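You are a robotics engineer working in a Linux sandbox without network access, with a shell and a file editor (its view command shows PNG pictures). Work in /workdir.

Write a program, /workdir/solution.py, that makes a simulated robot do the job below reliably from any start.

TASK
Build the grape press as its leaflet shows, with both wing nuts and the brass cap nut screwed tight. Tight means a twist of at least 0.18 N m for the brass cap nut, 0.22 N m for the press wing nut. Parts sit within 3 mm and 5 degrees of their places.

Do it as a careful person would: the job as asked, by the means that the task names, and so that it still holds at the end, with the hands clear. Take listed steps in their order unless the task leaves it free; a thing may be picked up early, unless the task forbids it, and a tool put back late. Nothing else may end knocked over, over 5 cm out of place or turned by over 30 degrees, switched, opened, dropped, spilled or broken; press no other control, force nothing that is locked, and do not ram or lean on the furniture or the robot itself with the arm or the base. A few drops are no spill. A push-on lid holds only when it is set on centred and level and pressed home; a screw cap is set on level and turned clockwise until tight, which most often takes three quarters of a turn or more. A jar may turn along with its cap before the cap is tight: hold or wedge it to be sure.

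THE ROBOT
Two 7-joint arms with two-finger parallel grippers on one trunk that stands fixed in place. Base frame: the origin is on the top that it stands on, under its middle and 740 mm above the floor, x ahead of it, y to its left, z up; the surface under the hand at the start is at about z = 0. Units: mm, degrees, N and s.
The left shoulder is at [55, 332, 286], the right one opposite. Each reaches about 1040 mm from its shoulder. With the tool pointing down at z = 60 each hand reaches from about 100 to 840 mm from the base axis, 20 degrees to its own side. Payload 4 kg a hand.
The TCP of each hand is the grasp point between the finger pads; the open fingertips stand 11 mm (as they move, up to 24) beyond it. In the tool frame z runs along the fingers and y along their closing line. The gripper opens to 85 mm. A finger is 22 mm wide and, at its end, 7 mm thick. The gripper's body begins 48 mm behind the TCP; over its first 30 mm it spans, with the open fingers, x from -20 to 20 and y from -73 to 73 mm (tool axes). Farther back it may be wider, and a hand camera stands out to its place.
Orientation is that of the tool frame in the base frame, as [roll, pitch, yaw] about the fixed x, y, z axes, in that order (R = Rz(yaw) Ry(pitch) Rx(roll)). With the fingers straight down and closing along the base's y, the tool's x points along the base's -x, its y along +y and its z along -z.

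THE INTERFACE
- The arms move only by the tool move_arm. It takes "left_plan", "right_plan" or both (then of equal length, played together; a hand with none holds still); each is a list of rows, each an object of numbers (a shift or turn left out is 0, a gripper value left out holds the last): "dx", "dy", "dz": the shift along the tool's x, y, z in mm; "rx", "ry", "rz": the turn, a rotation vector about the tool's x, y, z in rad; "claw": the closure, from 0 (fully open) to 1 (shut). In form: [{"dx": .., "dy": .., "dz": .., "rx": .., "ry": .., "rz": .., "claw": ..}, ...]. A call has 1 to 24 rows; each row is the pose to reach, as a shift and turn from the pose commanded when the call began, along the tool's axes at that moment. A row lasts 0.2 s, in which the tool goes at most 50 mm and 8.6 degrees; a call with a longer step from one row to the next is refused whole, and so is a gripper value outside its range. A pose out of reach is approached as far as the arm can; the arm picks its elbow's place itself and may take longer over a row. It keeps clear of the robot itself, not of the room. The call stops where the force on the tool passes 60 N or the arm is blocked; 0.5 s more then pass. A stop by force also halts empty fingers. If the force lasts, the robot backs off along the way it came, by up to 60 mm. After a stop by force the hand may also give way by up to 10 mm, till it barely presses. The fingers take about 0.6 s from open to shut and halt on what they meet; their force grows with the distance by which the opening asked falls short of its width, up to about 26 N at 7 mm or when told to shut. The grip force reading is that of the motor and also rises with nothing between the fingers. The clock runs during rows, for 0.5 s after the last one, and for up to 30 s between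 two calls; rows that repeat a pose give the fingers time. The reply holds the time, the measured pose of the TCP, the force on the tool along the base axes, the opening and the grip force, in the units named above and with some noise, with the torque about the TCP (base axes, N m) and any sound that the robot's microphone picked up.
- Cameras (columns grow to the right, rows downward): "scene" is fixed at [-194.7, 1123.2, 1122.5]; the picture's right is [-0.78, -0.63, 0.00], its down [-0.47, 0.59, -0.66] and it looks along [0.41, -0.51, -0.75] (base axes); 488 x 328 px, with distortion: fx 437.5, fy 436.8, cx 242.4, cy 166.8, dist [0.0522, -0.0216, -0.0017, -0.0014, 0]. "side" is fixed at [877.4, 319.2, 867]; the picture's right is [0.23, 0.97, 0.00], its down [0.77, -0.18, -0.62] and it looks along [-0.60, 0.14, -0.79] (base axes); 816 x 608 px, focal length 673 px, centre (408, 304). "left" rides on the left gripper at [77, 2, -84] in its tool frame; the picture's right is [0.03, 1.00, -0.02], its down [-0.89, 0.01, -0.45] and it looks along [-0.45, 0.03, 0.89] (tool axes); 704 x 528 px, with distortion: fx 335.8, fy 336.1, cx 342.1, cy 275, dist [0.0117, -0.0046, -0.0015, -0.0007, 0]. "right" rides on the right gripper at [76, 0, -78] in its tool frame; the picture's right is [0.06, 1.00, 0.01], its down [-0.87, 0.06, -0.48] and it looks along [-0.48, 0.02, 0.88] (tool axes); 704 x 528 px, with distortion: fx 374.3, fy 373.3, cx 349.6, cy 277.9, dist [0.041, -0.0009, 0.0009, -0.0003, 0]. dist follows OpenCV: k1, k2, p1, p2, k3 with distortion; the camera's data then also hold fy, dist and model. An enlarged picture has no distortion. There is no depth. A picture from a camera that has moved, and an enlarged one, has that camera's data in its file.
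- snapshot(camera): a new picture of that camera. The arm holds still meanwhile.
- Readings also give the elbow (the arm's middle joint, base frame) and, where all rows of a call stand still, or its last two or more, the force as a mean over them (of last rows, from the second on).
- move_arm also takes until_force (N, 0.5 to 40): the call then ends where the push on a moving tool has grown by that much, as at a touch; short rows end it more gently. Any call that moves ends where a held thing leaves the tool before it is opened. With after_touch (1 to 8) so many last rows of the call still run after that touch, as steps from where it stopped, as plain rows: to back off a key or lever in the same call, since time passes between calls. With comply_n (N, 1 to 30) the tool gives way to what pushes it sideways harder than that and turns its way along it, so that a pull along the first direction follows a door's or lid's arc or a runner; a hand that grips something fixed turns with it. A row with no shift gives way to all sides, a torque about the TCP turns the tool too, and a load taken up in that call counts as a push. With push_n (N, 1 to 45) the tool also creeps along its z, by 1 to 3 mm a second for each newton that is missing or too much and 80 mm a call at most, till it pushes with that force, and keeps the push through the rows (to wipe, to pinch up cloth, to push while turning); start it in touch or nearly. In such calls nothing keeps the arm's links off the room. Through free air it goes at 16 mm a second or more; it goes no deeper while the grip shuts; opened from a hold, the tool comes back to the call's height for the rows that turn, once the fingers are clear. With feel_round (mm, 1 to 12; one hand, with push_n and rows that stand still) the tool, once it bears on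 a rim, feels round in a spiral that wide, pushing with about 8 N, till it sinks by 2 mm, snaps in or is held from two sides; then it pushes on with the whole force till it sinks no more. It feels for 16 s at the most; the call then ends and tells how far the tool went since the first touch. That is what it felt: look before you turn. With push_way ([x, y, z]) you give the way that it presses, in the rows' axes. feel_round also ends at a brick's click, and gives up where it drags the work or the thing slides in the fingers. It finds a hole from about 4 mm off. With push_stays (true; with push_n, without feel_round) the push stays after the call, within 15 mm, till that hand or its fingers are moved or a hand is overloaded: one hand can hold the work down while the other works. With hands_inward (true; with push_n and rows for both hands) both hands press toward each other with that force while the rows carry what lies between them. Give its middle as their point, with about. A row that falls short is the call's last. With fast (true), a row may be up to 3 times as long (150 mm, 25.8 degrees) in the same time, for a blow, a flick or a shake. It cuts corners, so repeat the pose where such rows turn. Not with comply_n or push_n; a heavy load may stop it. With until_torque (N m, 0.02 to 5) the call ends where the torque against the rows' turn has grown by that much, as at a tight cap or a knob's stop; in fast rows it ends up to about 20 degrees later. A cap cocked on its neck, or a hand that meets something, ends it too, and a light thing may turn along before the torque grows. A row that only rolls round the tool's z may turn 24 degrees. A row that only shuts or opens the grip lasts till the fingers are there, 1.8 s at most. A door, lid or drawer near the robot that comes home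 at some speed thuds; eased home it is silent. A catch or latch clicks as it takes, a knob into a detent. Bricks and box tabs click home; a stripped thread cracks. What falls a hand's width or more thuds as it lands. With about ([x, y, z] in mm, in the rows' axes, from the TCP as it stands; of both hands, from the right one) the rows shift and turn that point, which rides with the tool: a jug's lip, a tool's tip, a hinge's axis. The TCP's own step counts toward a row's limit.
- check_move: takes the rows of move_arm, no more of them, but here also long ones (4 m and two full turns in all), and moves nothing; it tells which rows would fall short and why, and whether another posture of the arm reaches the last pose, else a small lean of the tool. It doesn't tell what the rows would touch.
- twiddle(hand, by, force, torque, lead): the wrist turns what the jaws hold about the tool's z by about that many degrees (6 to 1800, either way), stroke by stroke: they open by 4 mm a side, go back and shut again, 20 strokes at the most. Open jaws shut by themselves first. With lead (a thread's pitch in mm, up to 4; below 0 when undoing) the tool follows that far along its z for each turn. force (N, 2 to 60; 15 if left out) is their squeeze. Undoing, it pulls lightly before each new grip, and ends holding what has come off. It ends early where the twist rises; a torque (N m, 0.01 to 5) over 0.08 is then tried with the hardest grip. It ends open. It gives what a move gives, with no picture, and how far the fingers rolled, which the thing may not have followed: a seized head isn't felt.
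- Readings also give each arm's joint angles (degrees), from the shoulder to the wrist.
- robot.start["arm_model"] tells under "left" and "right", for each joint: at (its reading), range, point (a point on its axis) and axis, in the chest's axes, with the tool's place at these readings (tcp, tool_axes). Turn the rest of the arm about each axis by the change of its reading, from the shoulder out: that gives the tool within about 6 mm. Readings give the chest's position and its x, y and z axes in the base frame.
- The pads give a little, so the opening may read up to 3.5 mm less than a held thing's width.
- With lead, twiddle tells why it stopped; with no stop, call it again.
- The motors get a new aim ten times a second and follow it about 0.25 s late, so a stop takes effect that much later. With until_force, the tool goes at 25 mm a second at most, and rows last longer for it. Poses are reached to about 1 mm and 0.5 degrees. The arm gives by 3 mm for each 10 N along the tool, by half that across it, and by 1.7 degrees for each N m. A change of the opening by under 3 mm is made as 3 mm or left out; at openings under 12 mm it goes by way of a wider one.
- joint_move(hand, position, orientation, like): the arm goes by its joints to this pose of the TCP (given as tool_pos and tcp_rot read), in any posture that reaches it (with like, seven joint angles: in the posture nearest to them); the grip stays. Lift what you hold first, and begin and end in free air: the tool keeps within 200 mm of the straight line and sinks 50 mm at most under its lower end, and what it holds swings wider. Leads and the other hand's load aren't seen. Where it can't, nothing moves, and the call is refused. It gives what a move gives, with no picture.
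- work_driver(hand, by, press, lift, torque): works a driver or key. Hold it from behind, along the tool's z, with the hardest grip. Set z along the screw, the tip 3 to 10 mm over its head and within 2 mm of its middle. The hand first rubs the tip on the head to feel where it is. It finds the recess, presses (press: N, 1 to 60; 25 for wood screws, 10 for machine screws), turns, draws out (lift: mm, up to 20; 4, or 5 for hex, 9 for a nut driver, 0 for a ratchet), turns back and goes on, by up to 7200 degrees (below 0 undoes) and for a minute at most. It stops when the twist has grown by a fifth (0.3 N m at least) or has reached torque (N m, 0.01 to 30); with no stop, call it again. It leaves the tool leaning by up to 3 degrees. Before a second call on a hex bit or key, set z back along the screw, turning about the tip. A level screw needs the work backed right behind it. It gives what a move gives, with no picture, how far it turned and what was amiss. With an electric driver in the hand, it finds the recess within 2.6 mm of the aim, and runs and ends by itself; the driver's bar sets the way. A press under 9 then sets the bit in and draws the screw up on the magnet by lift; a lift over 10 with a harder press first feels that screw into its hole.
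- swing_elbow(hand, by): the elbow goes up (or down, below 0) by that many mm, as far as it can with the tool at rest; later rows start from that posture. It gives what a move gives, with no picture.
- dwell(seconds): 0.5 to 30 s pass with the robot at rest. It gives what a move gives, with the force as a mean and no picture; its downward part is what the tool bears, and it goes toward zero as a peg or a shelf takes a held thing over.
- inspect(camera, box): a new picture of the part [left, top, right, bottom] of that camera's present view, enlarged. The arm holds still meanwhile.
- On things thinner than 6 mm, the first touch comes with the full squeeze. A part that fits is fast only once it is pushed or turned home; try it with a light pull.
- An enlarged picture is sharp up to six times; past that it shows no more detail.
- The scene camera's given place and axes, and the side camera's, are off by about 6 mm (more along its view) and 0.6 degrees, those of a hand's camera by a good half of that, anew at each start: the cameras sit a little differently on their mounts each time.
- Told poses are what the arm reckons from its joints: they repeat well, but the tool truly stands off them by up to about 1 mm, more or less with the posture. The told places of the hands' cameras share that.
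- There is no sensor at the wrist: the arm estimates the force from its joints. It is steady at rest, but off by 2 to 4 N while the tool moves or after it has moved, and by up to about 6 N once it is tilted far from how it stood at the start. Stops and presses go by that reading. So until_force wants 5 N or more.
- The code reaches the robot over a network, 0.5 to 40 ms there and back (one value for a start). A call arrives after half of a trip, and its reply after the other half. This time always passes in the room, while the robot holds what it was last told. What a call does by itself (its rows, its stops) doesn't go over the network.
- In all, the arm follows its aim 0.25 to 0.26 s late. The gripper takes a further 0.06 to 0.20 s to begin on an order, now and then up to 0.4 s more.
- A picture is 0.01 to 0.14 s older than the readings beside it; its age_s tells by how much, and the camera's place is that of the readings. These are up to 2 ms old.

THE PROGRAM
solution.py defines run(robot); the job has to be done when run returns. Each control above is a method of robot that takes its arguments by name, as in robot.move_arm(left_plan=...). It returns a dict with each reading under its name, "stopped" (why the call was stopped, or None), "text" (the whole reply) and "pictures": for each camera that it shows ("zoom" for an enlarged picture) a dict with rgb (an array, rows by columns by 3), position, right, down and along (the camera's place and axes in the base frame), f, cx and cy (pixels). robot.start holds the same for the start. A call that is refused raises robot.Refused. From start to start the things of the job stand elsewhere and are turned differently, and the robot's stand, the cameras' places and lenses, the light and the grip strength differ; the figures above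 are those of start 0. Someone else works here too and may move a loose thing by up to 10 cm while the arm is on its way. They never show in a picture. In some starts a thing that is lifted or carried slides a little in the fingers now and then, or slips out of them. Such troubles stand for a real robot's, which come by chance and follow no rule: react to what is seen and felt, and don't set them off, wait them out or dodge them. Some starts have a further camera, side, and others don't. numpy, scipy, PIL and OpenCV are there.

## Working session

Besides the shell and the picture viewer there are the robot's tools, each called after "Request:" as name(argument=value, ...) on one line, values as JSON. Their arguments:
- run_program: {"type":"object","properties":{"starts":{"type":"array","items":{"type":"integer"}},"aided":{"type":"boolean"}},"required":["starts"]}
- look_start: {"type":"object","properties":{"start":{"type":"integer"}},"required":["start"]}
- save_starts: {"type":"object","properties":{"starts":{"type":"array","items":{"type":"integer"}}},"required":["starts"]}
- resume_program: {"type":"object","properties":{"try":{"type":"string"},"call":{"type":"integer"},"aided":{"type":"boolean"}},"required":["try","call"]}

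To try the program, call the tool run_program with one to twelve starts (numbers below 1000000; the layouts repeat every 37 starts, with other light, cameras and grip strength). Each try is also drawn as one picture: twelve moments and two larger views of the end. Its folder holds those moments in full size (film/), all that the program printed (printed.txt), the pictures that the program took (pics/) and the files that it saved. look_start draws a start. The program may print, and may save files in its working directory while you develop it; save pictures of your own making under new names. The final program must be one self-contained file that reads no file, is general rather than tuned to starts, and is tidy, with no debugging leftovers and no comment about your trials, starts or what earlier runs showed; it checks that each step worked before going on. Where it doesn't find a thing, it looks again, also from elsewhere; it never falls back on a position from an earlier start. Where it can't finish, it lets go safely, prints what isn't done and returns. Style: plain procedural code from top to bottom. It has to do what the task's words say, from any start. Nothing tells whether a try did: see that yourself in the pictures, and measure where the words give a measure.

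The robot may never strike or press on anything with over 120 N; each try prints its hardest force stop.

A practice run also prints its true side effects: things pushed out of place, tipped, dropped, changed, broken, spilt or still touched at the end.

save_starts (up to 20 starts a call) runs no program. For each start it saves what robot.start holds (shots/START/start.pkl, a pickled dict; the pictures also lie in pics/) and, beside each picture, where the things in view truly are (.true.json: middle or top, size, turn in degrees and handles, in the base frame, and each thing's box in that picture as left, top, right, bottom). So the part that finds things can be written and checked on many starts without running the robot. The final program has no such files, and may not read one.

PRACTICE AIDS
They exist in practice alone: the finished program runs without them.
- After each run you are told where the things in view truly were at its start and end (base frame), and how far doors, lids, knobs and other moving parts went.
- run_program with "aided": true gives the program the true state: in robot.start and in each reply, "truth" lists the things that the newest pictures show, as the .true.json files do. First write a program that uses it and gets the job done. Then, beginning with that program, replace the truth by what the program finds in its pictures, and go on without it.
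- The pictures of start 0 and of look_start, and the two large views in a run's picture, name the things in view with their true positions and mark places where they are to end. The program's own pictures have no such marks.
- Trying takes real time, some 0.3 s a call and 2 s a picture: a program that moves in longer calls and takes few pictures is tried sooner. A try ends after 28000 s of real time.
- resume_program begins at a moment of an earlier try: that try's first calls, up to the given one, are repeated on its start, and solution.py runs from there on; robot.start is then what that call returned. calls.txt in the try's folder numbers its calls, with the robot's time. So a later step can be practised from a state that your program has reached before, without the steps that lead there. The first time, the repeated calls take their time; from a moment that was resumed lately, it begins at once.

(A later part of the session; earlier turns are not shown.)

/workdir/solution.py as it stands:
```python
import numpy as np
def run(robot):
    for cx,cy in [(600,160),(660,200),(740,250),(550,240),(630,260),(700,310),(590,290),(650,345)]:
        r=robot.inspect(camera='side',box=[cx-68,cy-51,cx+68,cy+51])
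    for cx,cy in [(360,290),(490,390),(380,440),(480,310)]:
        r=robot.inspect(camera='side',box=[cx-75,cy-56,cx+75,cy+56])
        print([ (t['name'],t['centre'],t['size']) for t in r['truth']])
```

Request:
run_program(starts=[8], aided=true)

```text
start 8: the program ran to its end; ended at 0 s after 12 calls; force stops 0; side effects: none; picture: runs/004_start8/film.png
truly, at the start (base frame, mm): grape press base middle [294.0, 58.0, 83.0], turned -91.0 degrees; strainer disc middle [204.0, -141.0, 3.0], turned -171.0 degrees; oak stave middle [486.0, 350.0, 48.0], turned 57.0 degrees; oak stave middle [519.0, 329.0, 48.0], turned 57.0 degrees; oak stave middle [552.0, 307.0, 48.0], turned 55.0 degrees; oak stave middle [585.0, 286.0, 48.0], turned -125.0 degrees; oak stave middle [618.0, 265.0, 48.0], turned 57.0 degrees; oak stave middle [453.0, 298.0, 48.0], turned 57.0 degrees; oak stave middle [486.0, 277.0, 48.0], turned 57.0 degrees; oak stave middle [519.0, 256.0, 48.0], turned 57.0 degrees; oak stave middle [552.0, 234.0, 48.0], turned 57.0 degrees; oak stave middle [585.0, 213.0, 48.0], turned 57.0 degrees; basket hoop middle [397.0, -202.0, 7.0], turned -64.0 degrees; press crossbar middle [291.0, 301.0, 39.0], turned 164.0 degrees; spindle handle middle [473.0, -20.0, -1.0], turned -66.0 degrees; thick washer middle [137.0, -19.0, -4.0], turned -4.0 degrees
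truly, at the end (base frame, mm): grape press base middle [294.0, 58.0, 83.0], turned -91.0 degrees; strainer disc middle [204.0, -141.0, 3.0], turned -171.0 degrees; oak stave middle [486.0, 350.0, 48.0], turned 57.0 degrees; oak stave middle [519.0, 329.0, 48.0], turned 57.0 degrees; oak stave middle [552.0, 307.0, 48.0], turned 55.0 degrees; oak stave middle [585.0, 286.0, 48.0], turned -125.0 degrees; oak stave middle [618.0, 265.0, 48.0], turned 57.0 degrees; oak stave middle [453.0, 298.0, 48.0], turned 57.0 degrees; oak stave middle [486.0, 277.0, 48.0], turned 57.0 degrees; oak stave middle [519.0, 256.0, 48.0], turned 57.0 degrees; oak stave middle [552.0, 234.0, 48.0], turned 57.0 degrees; oak stave middle [585.0, 213.0, 48.0], turned 57.0 degrees; basket hoop middle [397.0, -202.0, 7.0], turned -64.0 degrees; press crossbar middle [291.0, 301.0, 39.0], turned 164.0 degrees; spindle handle middle [473.0, -20.0, -1.0], turned -66.0 degrees; thick washer middle [137.0, -19.0, -4.0], turned -4.0 degrees
stave', [585.0, 286.0, 48.0], [26.0, 9.0, 93.0]), ('oak stave', [618.0, 265.0, 48.0], [26.0, 9.0, 93.0]), ('oak stave', [453.0, 298.0, 48.0], [26.0, 9.0, 93.0]), ('oak stave', [486.0, 277.0, 48.0], [26.0, 9.0, 93.0]), ('oak stave', [519.0, 256.0, 48.0], [26.0, 9.0, 93.0]), ('oak stave', [552.0, 234.0, 48.0], [26.0, 9.0, 93.0]), ('oak stave', [585.0, 213.0, 48.0], [26.0, 9.0, 93.0]), ('basket hoop', [397.0, -202.0, 7.0], [130.0, 130.0, 31.0]), ('press crossbar', [291.0, 301.0, 39.0], [220.0, 88.0, 94.0]), ('spindle handle', [473.0, -20.0, -1.0], [114.0, 21.0, 13.0]), ('thick washer', [137.0, -19.0, -4.0], [23.0, 23.0, 7.0])]
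[('grape press base', [294.0, 58.0, 83.0], [215.0, 182.0, 182.0]), ('strainer disc', [204.0, -141.0, 3.0], [88.0, 88.0, 22.0]), ('oak stave', [486.0, 350.0, 48.0], [26.0, 9.0, 93.0]), ('oak stave', [519.0, 329.0, 48.0], [26.0, 9.0, 93.0]), ('oak stave', [552.0, 307.0, 48.0], [26.0, 9.0, 93.0]), ('oak stave', [585.0, 286.0, 48.0], [26.0, 9.0, 93.0]), ('oak stave', [618.0, 265.0, 48.0], [26.0, 9.0, 93.0]), ('oak stave', [453.0, 298.0, 48.0], [26.0, 9.0, 93.0]), ('oak stave', [486.0, 277.0, 48.0], [26.0, 9.0, 93.0]), ('oak stave', [519.0, 256.0, 48.0], [26.0, 9.0, 93.0]), ('oak stave', [552.0, 234.0, 48.0], [26.0, 9.0, 93.0]), ('oak stave', [585.0, 213.0, 48.0], [26.0, 9.0, 93.0]), ('basket hoop', [397.0, -202.0, 7.0], [130.0, 130.0, 31.0]), ('press crossbar', [291.0, 301.0, 39.0], [220.0, 88.0, 94.0]), ('spindle handle', [473.0, -20.0, -1.0], [114.0, 21.0, 13.0]), ('thick washer', [137.0, -19.0, -4.0], [23.0, 23.0, 7.0])]
[('grape press base', [294.0, 58.0, 83.0], [215.0, 182.0, 182.0]), ('strainer disc', [204.0, -141.0, 3.0], [88.0, 88.0, 22.0]), ('oak stave', [486.0, 350.0, 48.0], [26.0, 9.0, 93.0]), ('oak stave', [519.0, 329.0, 48.0], [26.0, 9.0, 93.0]), ('oak stave', [552.0, 307.0, 48.0], [26.0, 9.0, 93.0]), ('oak stave', [585.0, 286.0, 48.0], [26.0, 9.0, 93.0]), ('oak stave', [618.0, 265.0, 48.0], [26.0, 9.0, 93.0]), ('oak stave', [453.0, 298.0, 48.0], [26.0, 9.0, 93.0]), ('oak stave', [486.0, 277.0, 48.0], [26.0, 9.0, 93.0]), ('oak stave', [519.0, 256.0, 48.0], [26.0, 9.0, 93.0]), ('oak stave', [552.0, 234.0, 48.0], [26.0, 9.0, 93.0]), ('oak stave', [585.0, 213.0, 48.0], [26.0, 9.0, 93.0]), ('basket hoop', [397.0, -202.0, 7.0], [130.0, 130.0, 31.0]), ('press crossbar', [291.0, 301.0, 39.0], [220.0, 88.0, 94.0]), ('spindle handle', [473.0, -20.0, -1.0], [114.0, 21.0,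 13.0]), ('thick washer', [137.0, -19.0, -4.0], [23.0, 23.0, 7.0])]
```

```bash
cd /workdir; cat > mont.py <<'E'
import cv2,sys,numpy as np
def mont(files,out,cols=2,w=None):
    ims=[cv2.imread(f) if isinstance(f,str) else f for f in files]
    if w is None: w=min(ims[0].shape[1],1700//cols)
    h=int(ims[0].shape[0]*w/ims[0].shape[1])
    o=[]
    for f,i in zip(files,ims):
        i=cv2.resize(i,(w,h),interpolation=cv2.INTER_AREA)
        if isinstance(f,str):
            p=f.split('/'); lab=p[-1][:-4] if len(p)<4 else p[1].split('_')[-1]+' '+p[-1][:-4]
            cv2.putText(i,lab,(3,13),0,0.45,(0,255,255),1)
        o.append(i)
    while len(o)%cols: o.append(np.zeros_like(o[0]))
    cv2.imwrite(out,np.vstack([np.hstack(o[i:i+cols]) for i in range(0,len(o),cols)]))
if __name__=='__main__':
    c=sys.argv[1].split('x')
    mont(sys.argv[2:],'tmp/m.png',int(c[0]),int(c[1]) if len(c)>1 else None)
E
P=runs/004_start8/pics; python3 mont.py 2 $P/001_zoom.png $P/002_zoom.png $P/003_zoom.png $P/004_zoom.png; cp tmp/m.png tmp/m1.png;  python3 mont.py 2 $P/005_zoom.png $P/006_zoom.png $P/007_zoom.png $P/008_zoom.png; cp tmp/m.png tmp/m2.png; python3 mont.py 2 $P/009_zoom.png $P/01?_zoom.png
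```

```text
(no output)
```

View /workdir/tmp/m1.png

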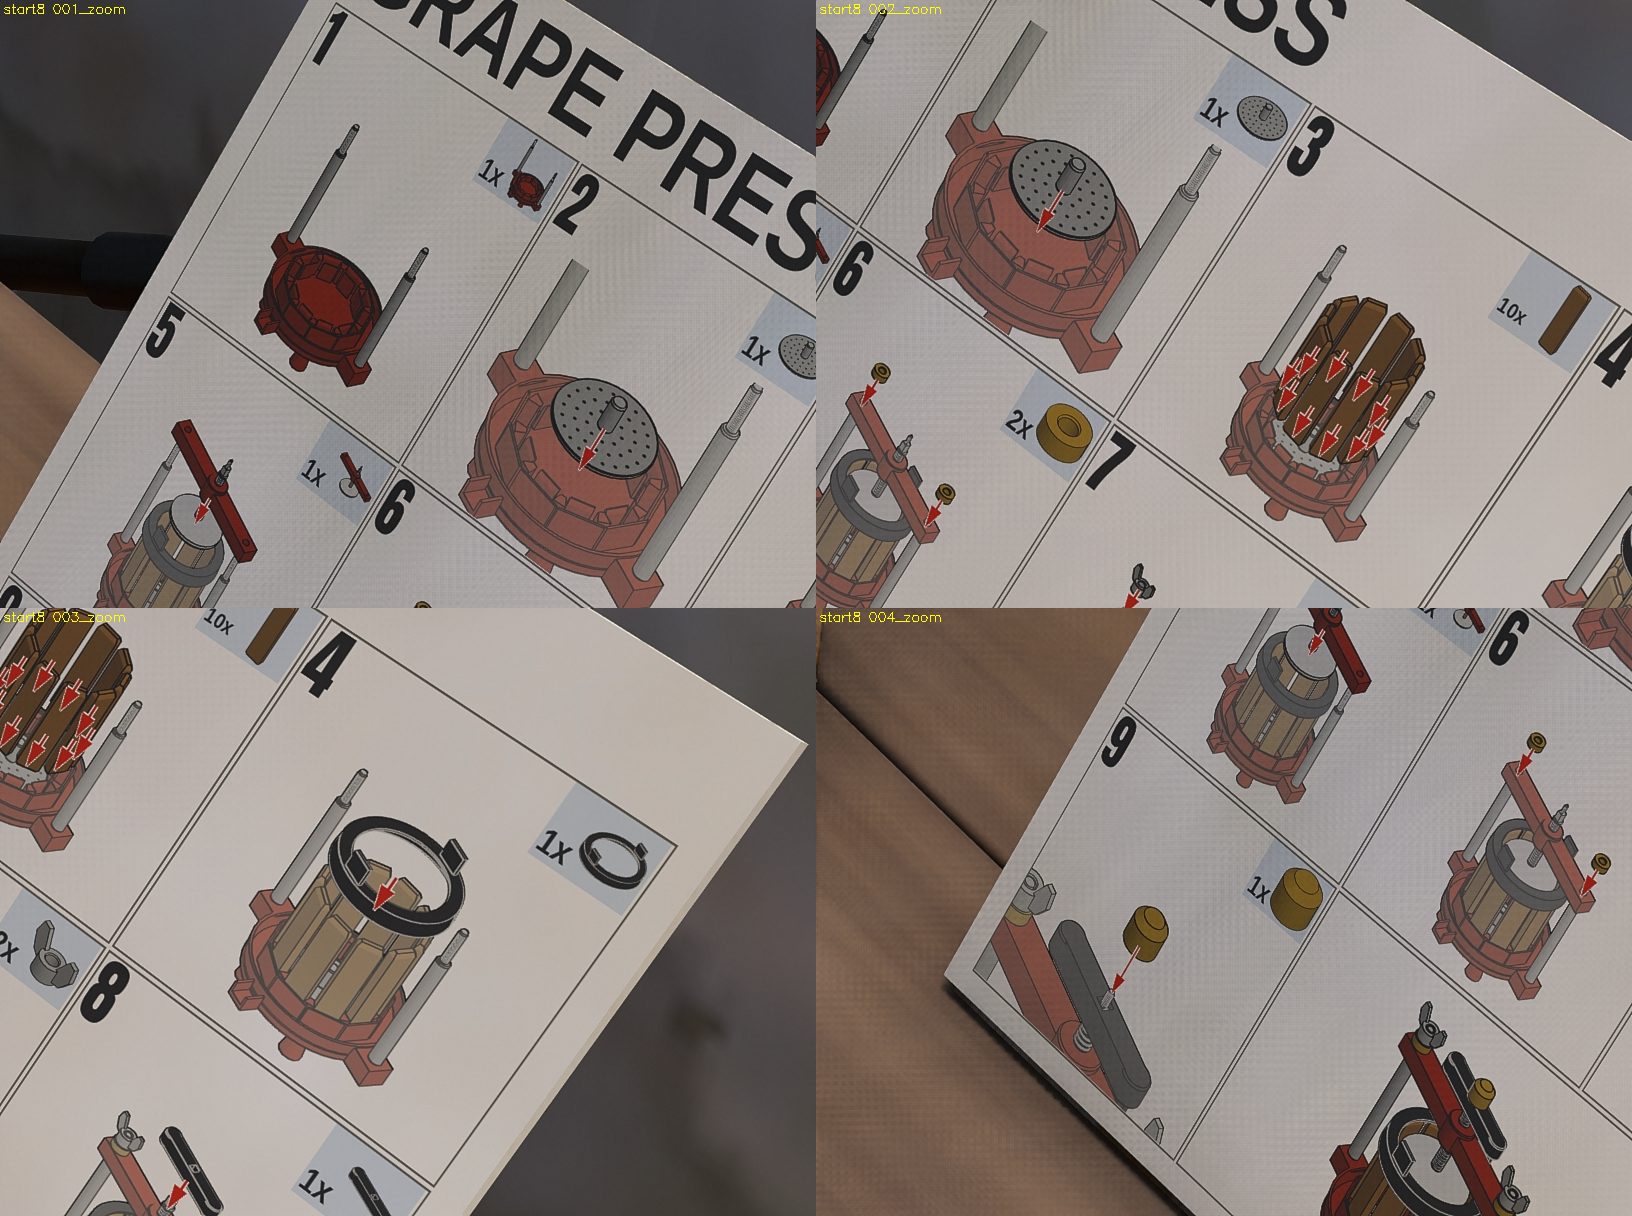

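View /workdir/tmp/m2.png

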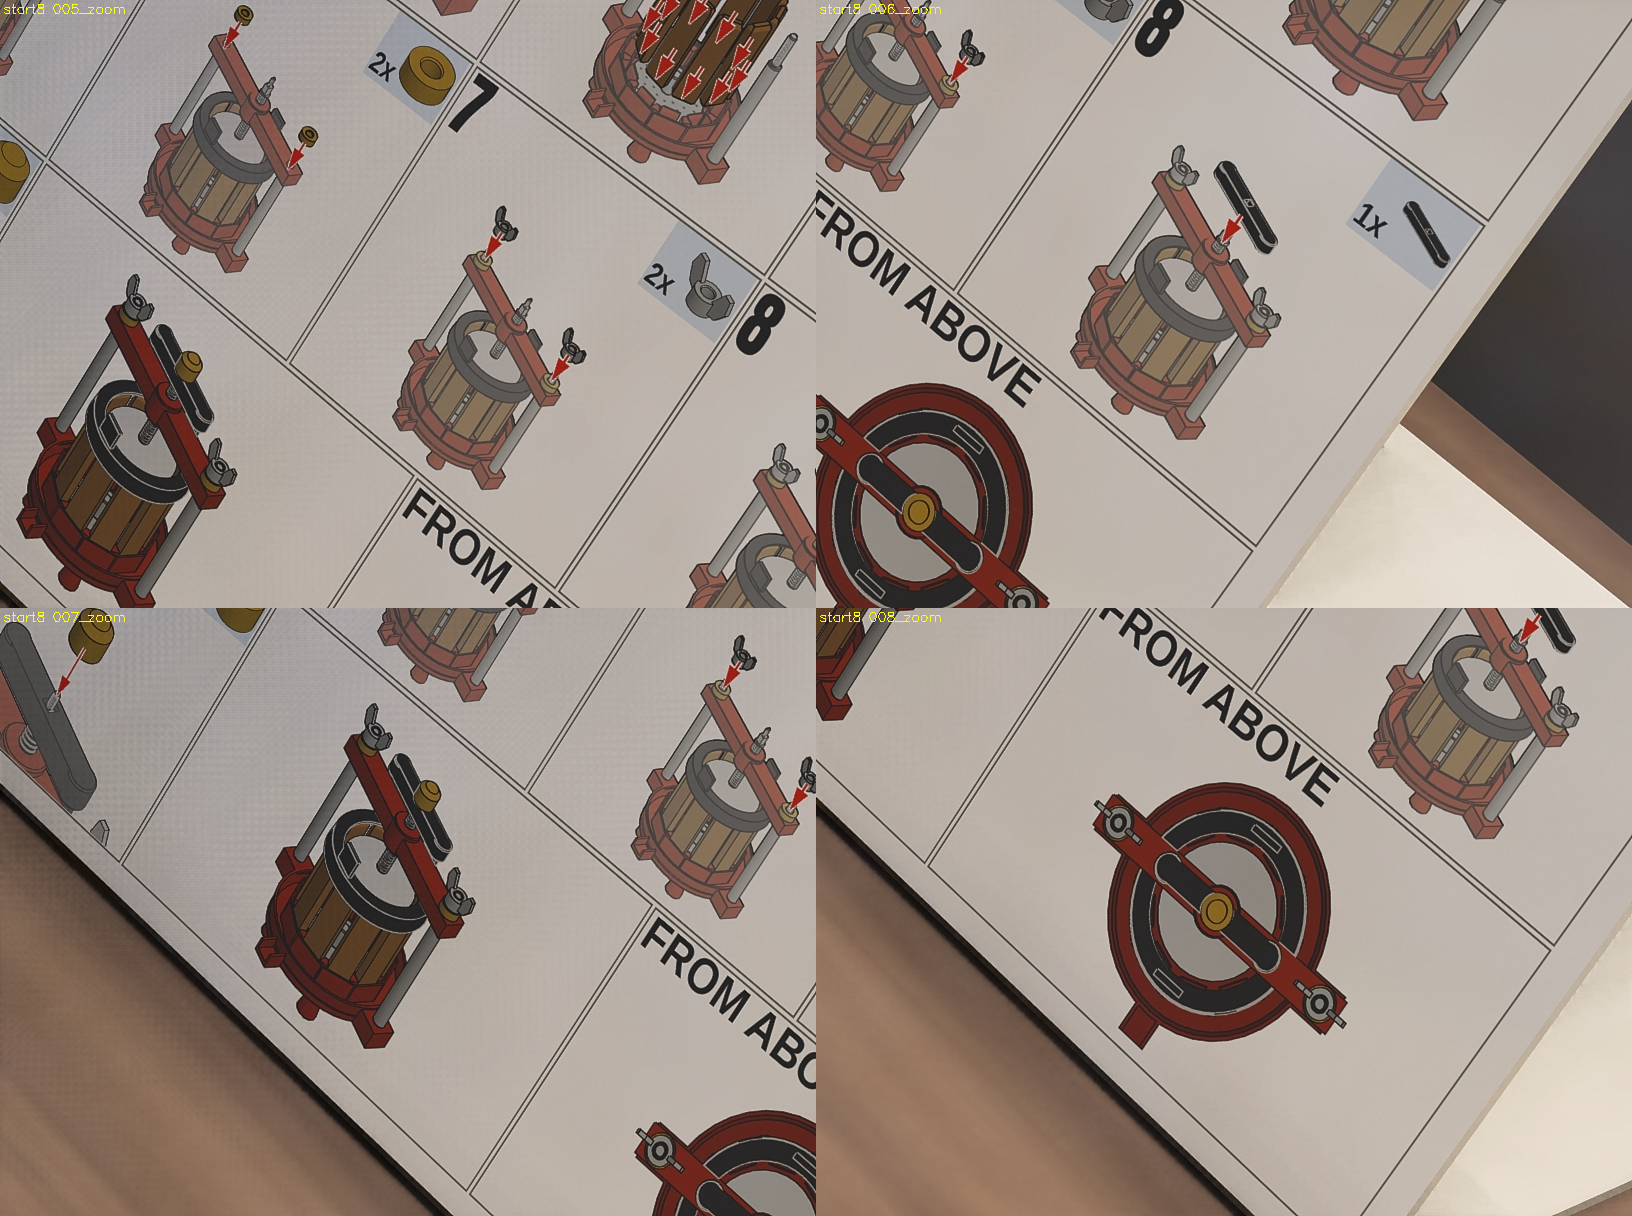

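View /workdir/tmp/m.png

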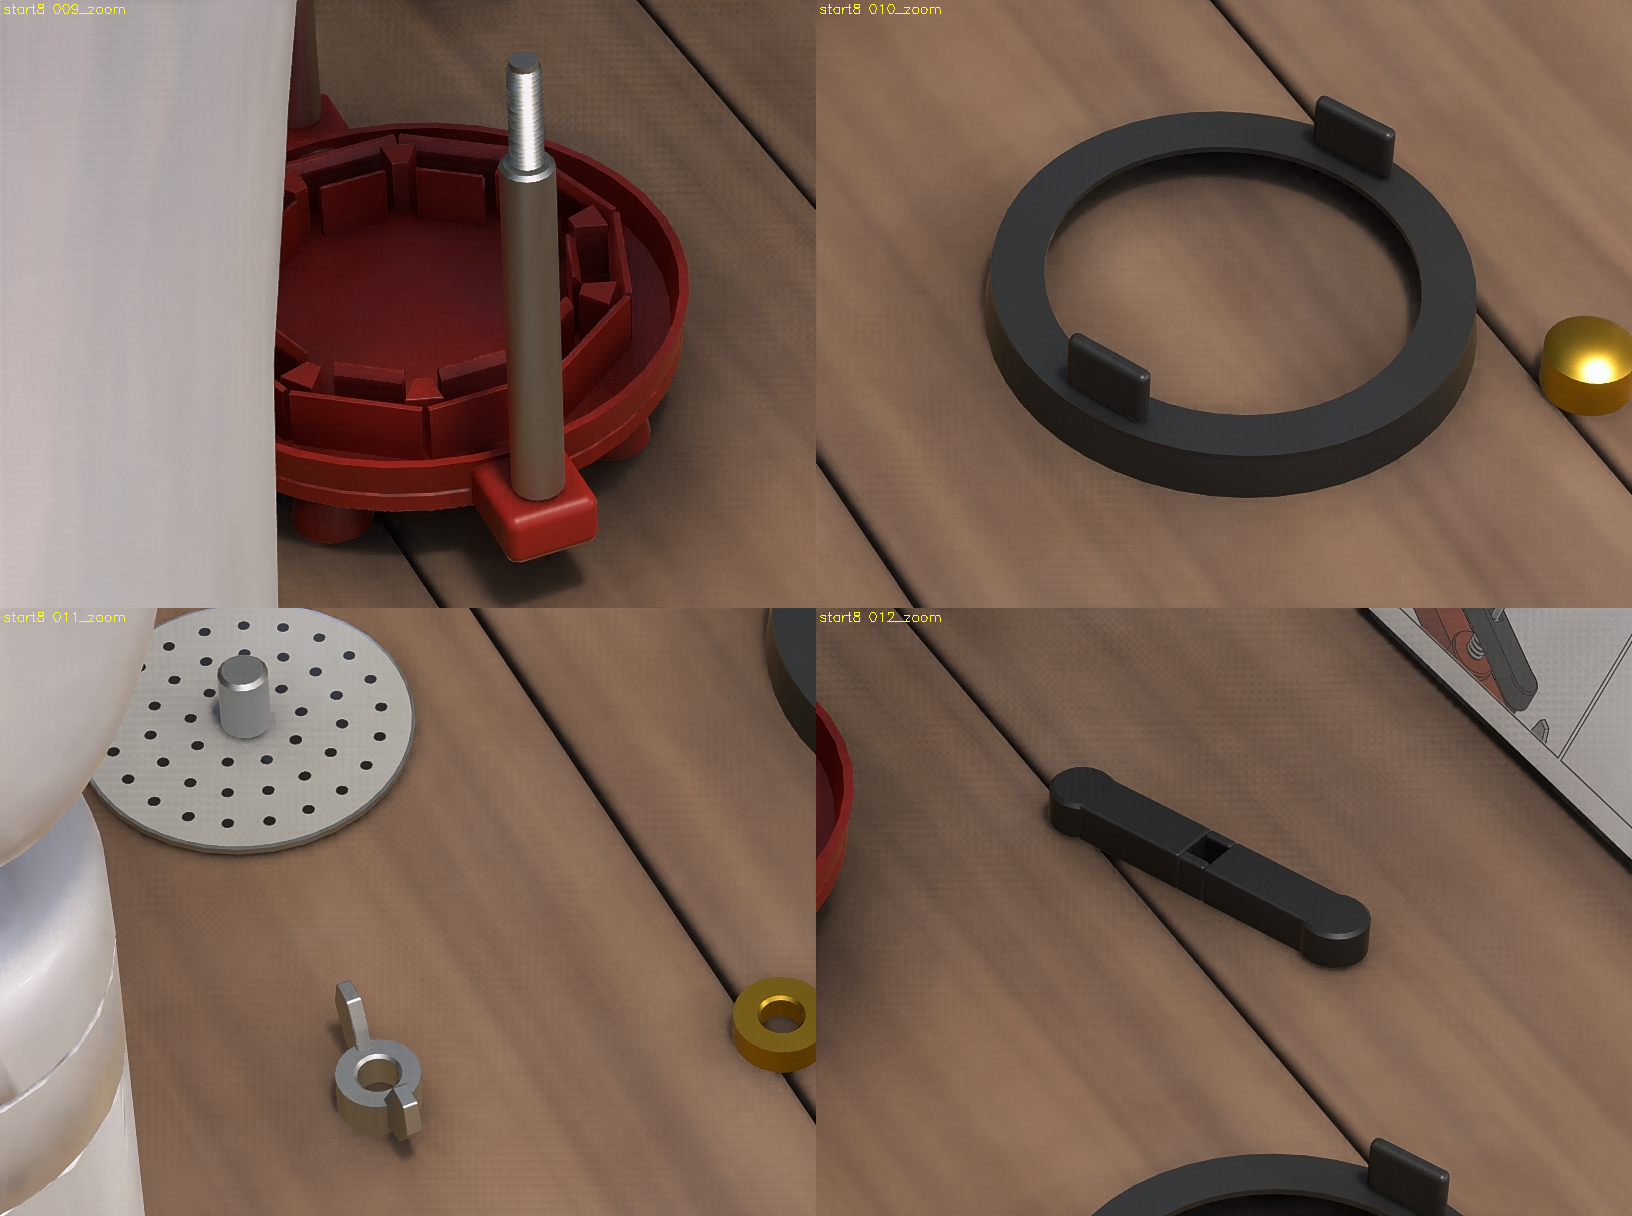

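```bash
cd /workdir; mkdir -p dev
cat > dev/basic.py <<'E'
import numpy as np, time, pickle, cv2
from scipy.spatial.transform import Rotation as Rot
S={}
def T_of(R,p):
    T=np.eye(4);T[:3,:3]=R;T[:3,3]=p;return T
def meas(h):
    r=S['r'];return T_of(Rot.from_euler('xyz',r[h+'_tcp_rot'],degrees=True).as_matrix(),r[h+'_tool_pos'])
def down(p,yaw,tilt=0):
    R=Rot.from_euler('z',yaw,degrees=True)*Rot.from_euler('x',180,degrees=True)*Rot.from_euler('y',tilt,degrees=True)
    return T_of(R.as_matrix(),p)
SH={'left':np.array([60,330.]),'right':np.array([60,-330.])}
def wrap(a): return (a+180)%360-180
def cyl(h,T):
    d=T[:2,3]-T[:2,2]*310-SH[h]; az=np.degrees(np.arctan2(d[1],d[0]))
    yaw=np.degrees(np.arctan2(T[0,1],-T[1,1]))
    tilt=np.degrees(np.arctan2(T[2,0],-T[2,2]))
    return np.array([*T[:3,3],az+wrap(yaw-az),tilt])
def go(robot,h,T,claw=None,v=45,**kw):
    a=cyl(h,S[h]);b=cyl(h,T)
    n=int(max(np.linalg.norm(a[:3]-b[:3])/v,np.linalg.norm(a[3:]-b[3:])/7.5))+1
    P=[down(c[:3],c[3],c[4]) for c in (a+(b-a)*i/n for i in range(1,n+1))]
    for k in range(0,n,24):
        rows=[]
        for Q in P[k:k+24]:
            D=np.linalg.inv(S[h])@Q; rv=Rot.from_matrix(D[:3,:3]).as_rotvec()
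            row=dict(zip(['dx','dy','dz','rx','ry','rz'],map(float,[*D[:3,3],*rv])))
            if claw is not None: row['claw']=claw
            rows.append(row)
        t=time.time()
        S['r']=r=robot.move_arm(**{h+'_plan':rows},**kw)
        S[h]=Q
    M=meas(h)
    print(h,'n',n,'t',r['time_s'],'wall %.1f'%(time.time()-t),'err',(M[:3,3]-T[:3,3]).round(1),np.degrees(Rot.from_matrix(M[:3,:3]@T[:3,:3].T).as_rotvec()).round(2),r[h+'_force'],r[h+'_grip_width'],r[h+'_joint angles'],r['stopped'],[k for k in r if k not in robot.start and 'allow' not in k])
    if r['stopped']: S[h]=M
    return r
def init(robot):
    S['r']=robot.start
    for h in SH:
        S[h]=meas(h);p=robot.start['pictures'][h]
        S['X'+h]=np.linalg.inv(S[h])@T_of(np.array([p['right'],p['down'],p['along']]).T,p['position'])
        S['K'+h]=p
def zoom(robot,h,P,rad):
    p=S.get('K'+h) or robot.start['pictures'][h]
    C=meas(h)@S['X'+h] if h in SH else T_of(np.array([p['right'],p['down'],p['along']]).T,p['position'])
    q=C[:3,:3].T@(np.array(P)-C[:3,3]);u=p['cx']+p['f']*q[0]/q[2];v=p['cy']+p['f']*q[1]/q[2];s=p['f']*rad/q[2]
    H,W=p['rgb'].shape[:2]
    return robot.inspect(camera=h,box=[int(max(0,u-s*4/3)),int(max(0,v-s)),int(min(W,u+s*4/3)),int(min(H,v+s))])['pictures']['zoom']
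def lookpose(h,P,dist,yaw,tilt,up=12):
    T=down([0,0,0],yaw,tilt);C=T@S['X'+h]
    d=C[:3,:3]@np.array([0,-np.sin(np.radians(up)),np.cos(np.radians(up))])
    T[:3,3]=np.array(P)-d*dist-C[:3,3]
    return T
E
cat dev/basic.py > solution.py; cat >> solution.py <<'E'
def run(robot):
    init(robot)
    tr={t['name']:t for t in robot.start['truth']}
    st=np.mean([t['centre'] for t in robot.start['truth'] if t['name']=='oak stave'],0)
    out=[]
    go(robot,'right',down([300,-500,350],90))
    def views(h,name,P,rad,dist,L):
        for yaw,tilt in L:
            go(robot,h,lookpose(h,P,dist,yaw,tilt))
            t=time.time();p=zoom(robot,h,P,rad);print('pic',time.time()-t)
            out.append(dict(name=name,hand=h,pic=p,T=meas(h),q=S['r'][h+'_joint angles']))
    b=tr['grape press base']['centre']
    views('left','base',[b[0]+12,b[1],70],135,330,[(180,15),(240,-15),(300,-10),(0,0),(60,15),(100,-25)])
    views('left','bar',tr['press crossbar']['centre'],115,300,[(100,15),(30,-15),(-50,0),(-120,-25)])
    views('left','staves',st,110,300,[(-130,15),(-150,-20),(-70,0),(100,0),(150,-15)])
    go(robot,'left',down([300,500,350],180))
    for n,rad in [('spindle handle',65),('basket hoop',80),('strainer disc',55)]:
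        views('right',n,tr[n]['centre'],rad,280,[(150,15),(100,-20),(0,0),(-100,-20)])
    pickle.dump(out,open('views1.pkl','wb'))
E
```

```text
(no output)
```

Request:
run_program(starts=[22], aided=true)

```text
start 22: the program ran to its end; ended at 91 s after 58 calls; force stops 0; side effects: none; picture: runs/005_start22/film.png
truly, at the start (base frame, mm): grape press base middle [284.0, -11.0, 91.0], turned -91.0 degrees; strainer disc middle [295.0, -253.0, 10.0], turned 141.0 degrees; oak stave middle [522.0, 334.0, 55.0], turned 35.0 degrees; oak stave middle [545.0, 302.0, 55.0], turned -146.0 degrees; oak stave middle [568.0, 269.0, 55.0], turned 35.0 degrees; oak stave middle [590.0, 236.0, 55.0], turned 35.0 degrees; oak stave middle [613.0, 204.0, 55.0], turned 35.0 degrees; oak stave middle [471.0, 299.0, 55.0], turned 35.0 degrees; oak stave middle [494.0, 266.0, 55.0], turned -148.0 degrees; oak stave middle [516.0, 234.0, 55.0], turned 35.0 degrees; oak stave middle [539.0, 201.0, 55.0], turned 32.0 degrees; oak stave middle [561.0, 168.0, 55.0], turned 35.0 degrees; basket hoop middle [453.0, -216.0, 14.0], turned 180.0 degrees; press crossbar middle [314.0, 228.0, 46.0], turned -31.0 degrees; spindle handle middle [462.0, 36.0, 5.0], turned 96.0 degrees; thick washer middle [153.0, -181.0, 2.0], turned -89.0 degrees
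truly, at the end (base frame, mm): grape press base middle [284.0, -11.0, 91.0], turned -91.0 degrees; strainer disc middle [295.0, -253.0, 10.0], turned 141.0 degrees; oak stave middle [522.0, 334.0, 55.0], turned 35.0 degrees; oak stave middle [545.0, 302.0, 55.0], turned -146.0 degrees; oak stave middle [568.0, 269.0, 55.0], turned 35.0 degrees; oak stave middle [590.0, 236.0, 55.0], turned 35.0 degrees; oak stave middle [613.0, 204.0, 55.0], turned 35.0 degrees; oak stave middle [471.0, 299.0, 55.0], turned 35.0 degrees; oak stave middle [494.0, 266.0, 55.0], turned -148.0 degrees; oak stave middle [516.0, 234.0, 55.0], turned 35.0 degrees; oak stave middle [539.0, 201.0, 55.0], turned 32.0 degrees; oak stave middle [561.0, 168.0, 55.0], turned 35.0 degrees; basket hoop middle [453.0, -216.0, 14.0], turned 180.0 degrees; press crossbar middle [314.0, 228.0, 46.0], turned -31.0 degrees; spindle handle middle [462.0, 36.0, 5.0], turned 96.0 degrees; thick washer middle [153.0, -181.0, 2.0], turned -89.0 degrees
, 8.3, 73.2, 52.6] None []
pic 0.9263486862182617
left n 23 t 40.5 wall 2.5 err [-0.4 -1.2  0.4] [ 0.23 -0.16 -0.  ] [3.2, 1.9, -0.4] 85.1 [21.7, 27.3, 21.2, 80.9, -9.8, 73.5, -99.8] None []
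pic 0.8791899681091309
left n 7 t 42.6 wall 1.1 err [-0.5  0.   0.3] [ 0.03 -0.13  0.03] [3.5, -0.8, -0.2] 85.1 [25.6, 12.2, 30.5, 107.4, -18.7, 50.8, -135.9] None []
pic 0.7451009750366211
left n 7 t 44.6 wall 1.1 err [-0.3 -0.2  0. ] [-0.3 -0.3 -0.1] [2.2, -0.1, -1.5] 85.1 [12.8, -5.1, 45.0, 102.1, 3.3, 81.4, -148.3] None []
right n 13 t 47.8 wall 1.5 err [ 0.5  0.4 -0.4] [-0.37  0.33  0.03] [0.6, -1.7, 0.1] 85.1 [13.3, 53.3, -39.6, 57.1, 16.8, 83.1, 106.0] None []
pic 0.8515970706939697
right n 9 t 50.1 wall 1.1 err [ 0.7 -0.3  0.6] [ 0.03 -0.19 -0.23] [1.2, -0.8, -2.7] 85.1 [48.0, 53.3, -15.0, 48.3, 25.2, 94.8, 39.8] None []
pic 0.7349832057952881
right n 14 t 53.4 wall 1.4 err [-0.1  0.2  0.2] [ 0.1 -0.1 -0.1] [0.8, -0.6, -1.5] 85.1 [43.6, 34.2, 0.5, 79.7, -0.3, 65.9, -43.2] None []
pic 0.8673837184906006
right n 14 t 56.7 wall 1.5 err [-0.4 -0.1 -0.4] [-0.1   0.02 -0.1 ] [0.1, -0.4, -1.5] 85.1 [42.0, 25.0, 16.2, 101.9, -32.0, 45.8, -107.0] None []
pic 0.7088730335235596
right n 34 t 64.5 wall 1.5 err [ 0.4 -0.2 -0.1] [ 0.17 -0.1   0.05] [0.8, -1.2, -0.9] 85.1 [-17.0, 41.6, -39.5, 79.2, 14.3, 77.6, 128.7] None []
pic 0.723330020904541
right n 9 t 66.9 wall 1.2 err [-0.1  0.1  0. ] [-0.15 -0.31 -0.1 ] [1.9, 0.2, -2.9] 85.1 [22.1, 28.6, -19.7, 95.1, 28.5, 70.9, 46.8] None []
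pic 0.6971521377563477
right n 14 t 70.2 wall 1.8 err [-0.4 -0.4 -0.3] [ 0.   0.1 -0.3] [1.5, -0.6, -0.4] 85.1 [14.6, 17.3, -1.8, 106.2, 0.7, 56.6, -17.0] None []
pic 0.9473388195037842
right n 14 t 73.5 wall 1.6 err [ 0.7 -0.8 -0.1] [-0.11 -0.08 -0.23] [-0.1, 0.0, -0.4] 85.1 [6.6, 16.4, 15.3, 113.1, -30.3, 54.2, -73.4] None []
pic 0.7236814498901367
right n 34 t 81.3 wall 1.5 err [-0.4  0.5 -0.6] [0.15 0.26 0.2 ] [1.8, -1.4, -0.8] 85.1 [-20.7, 20.0, -27.8, 111.3, 0.2, 63.2, 143.3] None []
pic 0.7355005741119385
right n 9 t 83.9 wall 1.4 err [ 0.1 -0.4  0.1] [-0.15 -0.31  0.1 ] [2.5, -0.2, -1.2] 85.1 [36.0, 11.4, -12.4, 121.2, 20.8, 62.1, 39.4] None []
pic 0.9542958736419678
right n 14 t 87.2 wall 1.7 err [ 0.3 -0.5 -0.2] [ 0.2 -0.1 -0.1] [0.0, 0.5, -0.8] 85.1 [20.1, -3.0, 2.2, 131.5, 0.0, 51.3, -18.0] None []
pic 0.7254917621612549
right n 14 t 90.7 wall 2.1 err [ 0.2 -0.3 -0.3] [ 0.   0.  -0.1] [-0.2, -0.7, -0.5] 85.1 [0.4, -2.0, 19.7, 136.1, -24.6, 51.7, -64.4] None []
pic 1.0450325012207031
```

```bash
cd /workdir; ls runs/*22; cat runs/005_start22/printed.txt
```

```text
calls.txt
film
film.png
pics
printed.txt
solution.py
views1.pkl
right n 13 t 3.3 wall 1.8 err [ 0.1 -0.6  0. ] [ 0.2 -0.1 -0. ] [-0.1, 0.7, -2.6] 85.1 [-51.2, -1.9, -14.6, 100.4, -0.7, 81.5, 126.7] None []
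left n 7 t 5.2 wall 1.0 err [-0.5 -0.3 -0.5] [ 0.19 -0.   -0.05] [2.1, 0.1, -1.0] 85.1 [16.8, 33.2, -46.6, 74.9, 10.6, 89.0, 119.1] None []
pic 0.9628872871398926
left n 9 t 7.5 wall 1.3 err [-0.5  0.2 -0.2] [ 0.25 -0.37  0.05] [2.3, 0.4, 0.6] 85.1 [55.7, 30.0, -28.2, 75.3, 23.2, 90.5, 35.4] None []
pic 0.7284350395202637
left n 9 t 9.9 wall 1.1 err [-0.1 -0.3  0.6] [-0.09 -0.05 -0.  ] [1.7, 0.2, 0.6] 85.1 [48.2, 31.6, -15.7, 67.5, 7.7, 91.8, -2.8] None []
pic 0.7338881492614746
left n 9 t 12.2 wall 1.2 err [ 0.3  0.4 -0.5] [-0.2  0.   0. ] [1.8, 0.7, -0.6] 85.1 [50.5, 17.2, -4.2, 86.9, 1.1, 75.8, -54.7] None []
pic 0.908012866973877
left n 9 t 14.5 wall 1.1 err [ 0.1  0.1 -0.5] [ 0.17 -0.1  -0.1 ] [1.7, -0.7, 0.7] 85.1 [72.1, 25.1, 6.0, 77.7, 9.7, 86.5, -127.8] None []
pic 0.7377374172210693
left n 8 t 16.6 wall 1.0 err [ 0.2  0.4 -0.1] [-0.21  0.05  0.36] [3.5, 1.8, -1.7] 85.1 [47.8, -8.5, 19.0, 126.4, -22.8, 47.7, -115.5] None []
pic 0.7645261287689209
left n 6 t 18.4 wall 0.9 err [ 0.3 -0.2  0.5] [ 0.02 -0.1  -0.03] [2.0, -1.4, 1.9] 85.1 [49.5, 11.6, 13.3, 107.8, 8.1, 71.9, -139.5] None []
pic 0.816129207611084
left n 11 t 21.1 wall 1.2 err [-0.2  0.4 -0.7] [-0.17 -0.1  -0.25] [2.0, -0.6, 0.6] 85.1 [12.2, 14.4, 8.7, 105.0, -10.9, 73.6, -28.9] None []
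pic 0.7050199508666992
left n 11 t 23.8 wall 1.3 err [-0.6  0.2  0.5] [-0.02 -0.28  0.1 ] [3.0, 1.7, -0.3] 85.1 [18.7, -0.1, -4.8, 117.9, 0.1, 61.9, 26.4] None []
pic 0.8506307601928711
left n 10 t 26.4 wall 1.3 err [-0.3  0.5  0.1] [ 0.26 -0.15 -0.2 ] [2.8, 1.6, 0.7] 85.1 [43.6, 12.0, -25.1, 116.7, 26.0, 71.2, 38.7] None []
pic 0.7701325416564941
left n 8 t 29.4 wall 1.6 err [ 0.1 -1.   0.8] [-0.19 -0.22 -0.12] [1.7, 1.6, 0.3] 85.1 [-17.8, 40.4, -32.1, 65.2, 7.2, 86.8, 120.2] None []
pic 0.838874340057373
left n 6 t 31.9 wall 1.1 err [-0.1  0.1 -0.3] [-0.11 -0.18  0.03] [2.9, -0.1, 0.3] 85.1 [0.9, 15.3, -32.4, 107.7, 32.5, 53.8, 99.9] None []
pic 0.7278621196746826
left n 11 t 35.4 wall 1.7 err [-0.6 -0.4  0.2] [-0.03  0.09  0.1 ] [1.4, -0.1, -1.6] 85.1 [-0.8, 27.7, -17.6, 80.4, 8.3, 73.2, 52.6] None []
pic 0.9263486862182617
left n 23 t 40.5 wall 2.5 err [-0.4 -1.2  0.4] [ 0.23 -0.16 -0.  ] [3.2, 1.9, -0.4] 85.1 [21.7, 27.3, 21.2, 80.9, -9.8, 73.5, -99.8] None []
pic 0.8791899681091309
left n 7 t 42.6 wall 1.1 err [-0.5  0.   0.3] [ 0.03 -0.13  0.03] [3.5, -0.8, -0.2] 85.1 [25.6, 12.2, 30.5, 107.4, -18.7, 50.8, -135.9] None []
pic 0.7451009750366211
left n 7 t 44.6 wall 1.1 err [-0.3 -0.2  0. ] [-0.3 -0.3 -0.1] [2.2, -0.1, -1.5] 85.1 [12.8, -5.1, 45.0, 102.1, 3.3, 81.4, -148.3] None []
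right n 13 t 47.8 wall 1.5 err [ 0.5  0.4 -0.4] [-0.37  0.33  0.03] [0.6, -1.7, 0.1] 85.1 [13.3, 53.3, -39.6, 57.1, 16.8, 83.1, 106.0] None []
pic 0.8515970706939697
right n 9 t 50.1 wall 1.1 err [ 0.7 -0.3  0.6] [ 0.03 -0.19 -0.23] [1.2, -0.8, -2.7] 85.1 [48.0, 53.3, -15.0, 48.3, 25.2, 94.8, 39.8] None []
pic 0.7349832057952881
right n 14 t 53.4 wall 1.4 err [-0.1  0.2  0.2] [ 0.1 -0.1 -0.1] [0.8, -0.6, -1.5] 85.1 [43.6, 34.2, 0.5, 79.7, -0.3, 65.9, -43.2] None []
pic 0.8673837184906006
right n 14 t 56.7 wall 1.5 err [-0.4 -0.1 -0.4] [-0.1   0.02 -0.1 ] [0.1, -0.4, -1.5] 85.1 [42.0, 25.0, 16.2, 101.9, -32.0, 45.8, -107.0] None []
pic 0.7088730335235596
right n 34 t 64.5 wall 1.5 err [ 0.4 -0.2 -0.1] [ 0.17 -0.1   0.05] [0.8, -1.2, -0.9] 85.1 [-17.0, 41.6, -39.5, 79.2, 14.3, 77.6, 128.7] None []
pic 0.723330020904541
right n 9 t 66.9 wall 1.2 err [-0.1  0.1  0. ] [-0.15 -0.31 -0.1 ] [1.9, 0.2, -2.9] 85.1 [22.1, 28.6, -19.7, 95.1, 28.5, 70.9, 46.8] None []
pic 0.6971521377563477
right n 14 t 70.2 wall 1.8 err [-0.4 -0.4 -0.3] [ 0.   0.1 -0.3] [1.5, -0.6, -0.4] 85.1 [14.6, 17.3, -1.8, 106.2, 0.7, 56.6, -17.0] None []
pic 0.9473388195037842
right n 14 t 73.5 wall 1.6 err [ 0.7 -0.8 -0.1] [-0.11 -0.08 -0.23] [-0.1, 0.0, -0.4] 85.1 [6.6, 16.4, 15.3, 113.1, -30.3, 54.2, -73.4] None []
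pic 0.7236814498901367
right n 34 t 81.3 wall 1.5 err [-0.4  0.5 -0.6] [0.15 0.26 0.2 ] [1.8, -1.4, -0.8] 85.1 [-20.7, 20.0, -27.8, 111.3, 0.2, 63.2, 143.3] None []
pic 0.7355005741119385
right n 9 t 83.9 wall 1.4 err [ 0.1 -0.4  0.1] [-0.15 -0.31  0.1 ] [2.5, -0.2, -1.2] 85.1 [36.0, 11.4, -12.4, 121.2, 20.8, 62.1, 39.4] None []
pic 0.9542958736419678
right n 14 t 87.2 wall 1.7 err [ 0.3 -0.5 -0.2] [ 0.2 -0.1 -0.1] [0.0, 0.5, -0.8] 85.1 [20.1, -3.0, 2.2, 131.5, 0.0, 51.3, -18.0] None []
pic 0.7254917621612549
right n 14 t 90.7 wall 2.1 err [ 0.2 -0.3 -0.3] [ 0.   0.  -0.1] [-0.2, -0.7, -0.5] 85.1 [0.4, -2.0, 19.7, 136.1, -24.6, 51.7, -64.4] None []
pic 1.0450325012207031
```

```bash
cd /workdir; F=($(ls runs/005_start22/pics/*zoom.png)); python3 mont.py 2 ${F[@]:1:4}; cp tmp/m.png tmp/m1.png; python3 mont.py 2 ${F[@]:7:2} ${F[@]:11:2}
```

```text
(no output)
```

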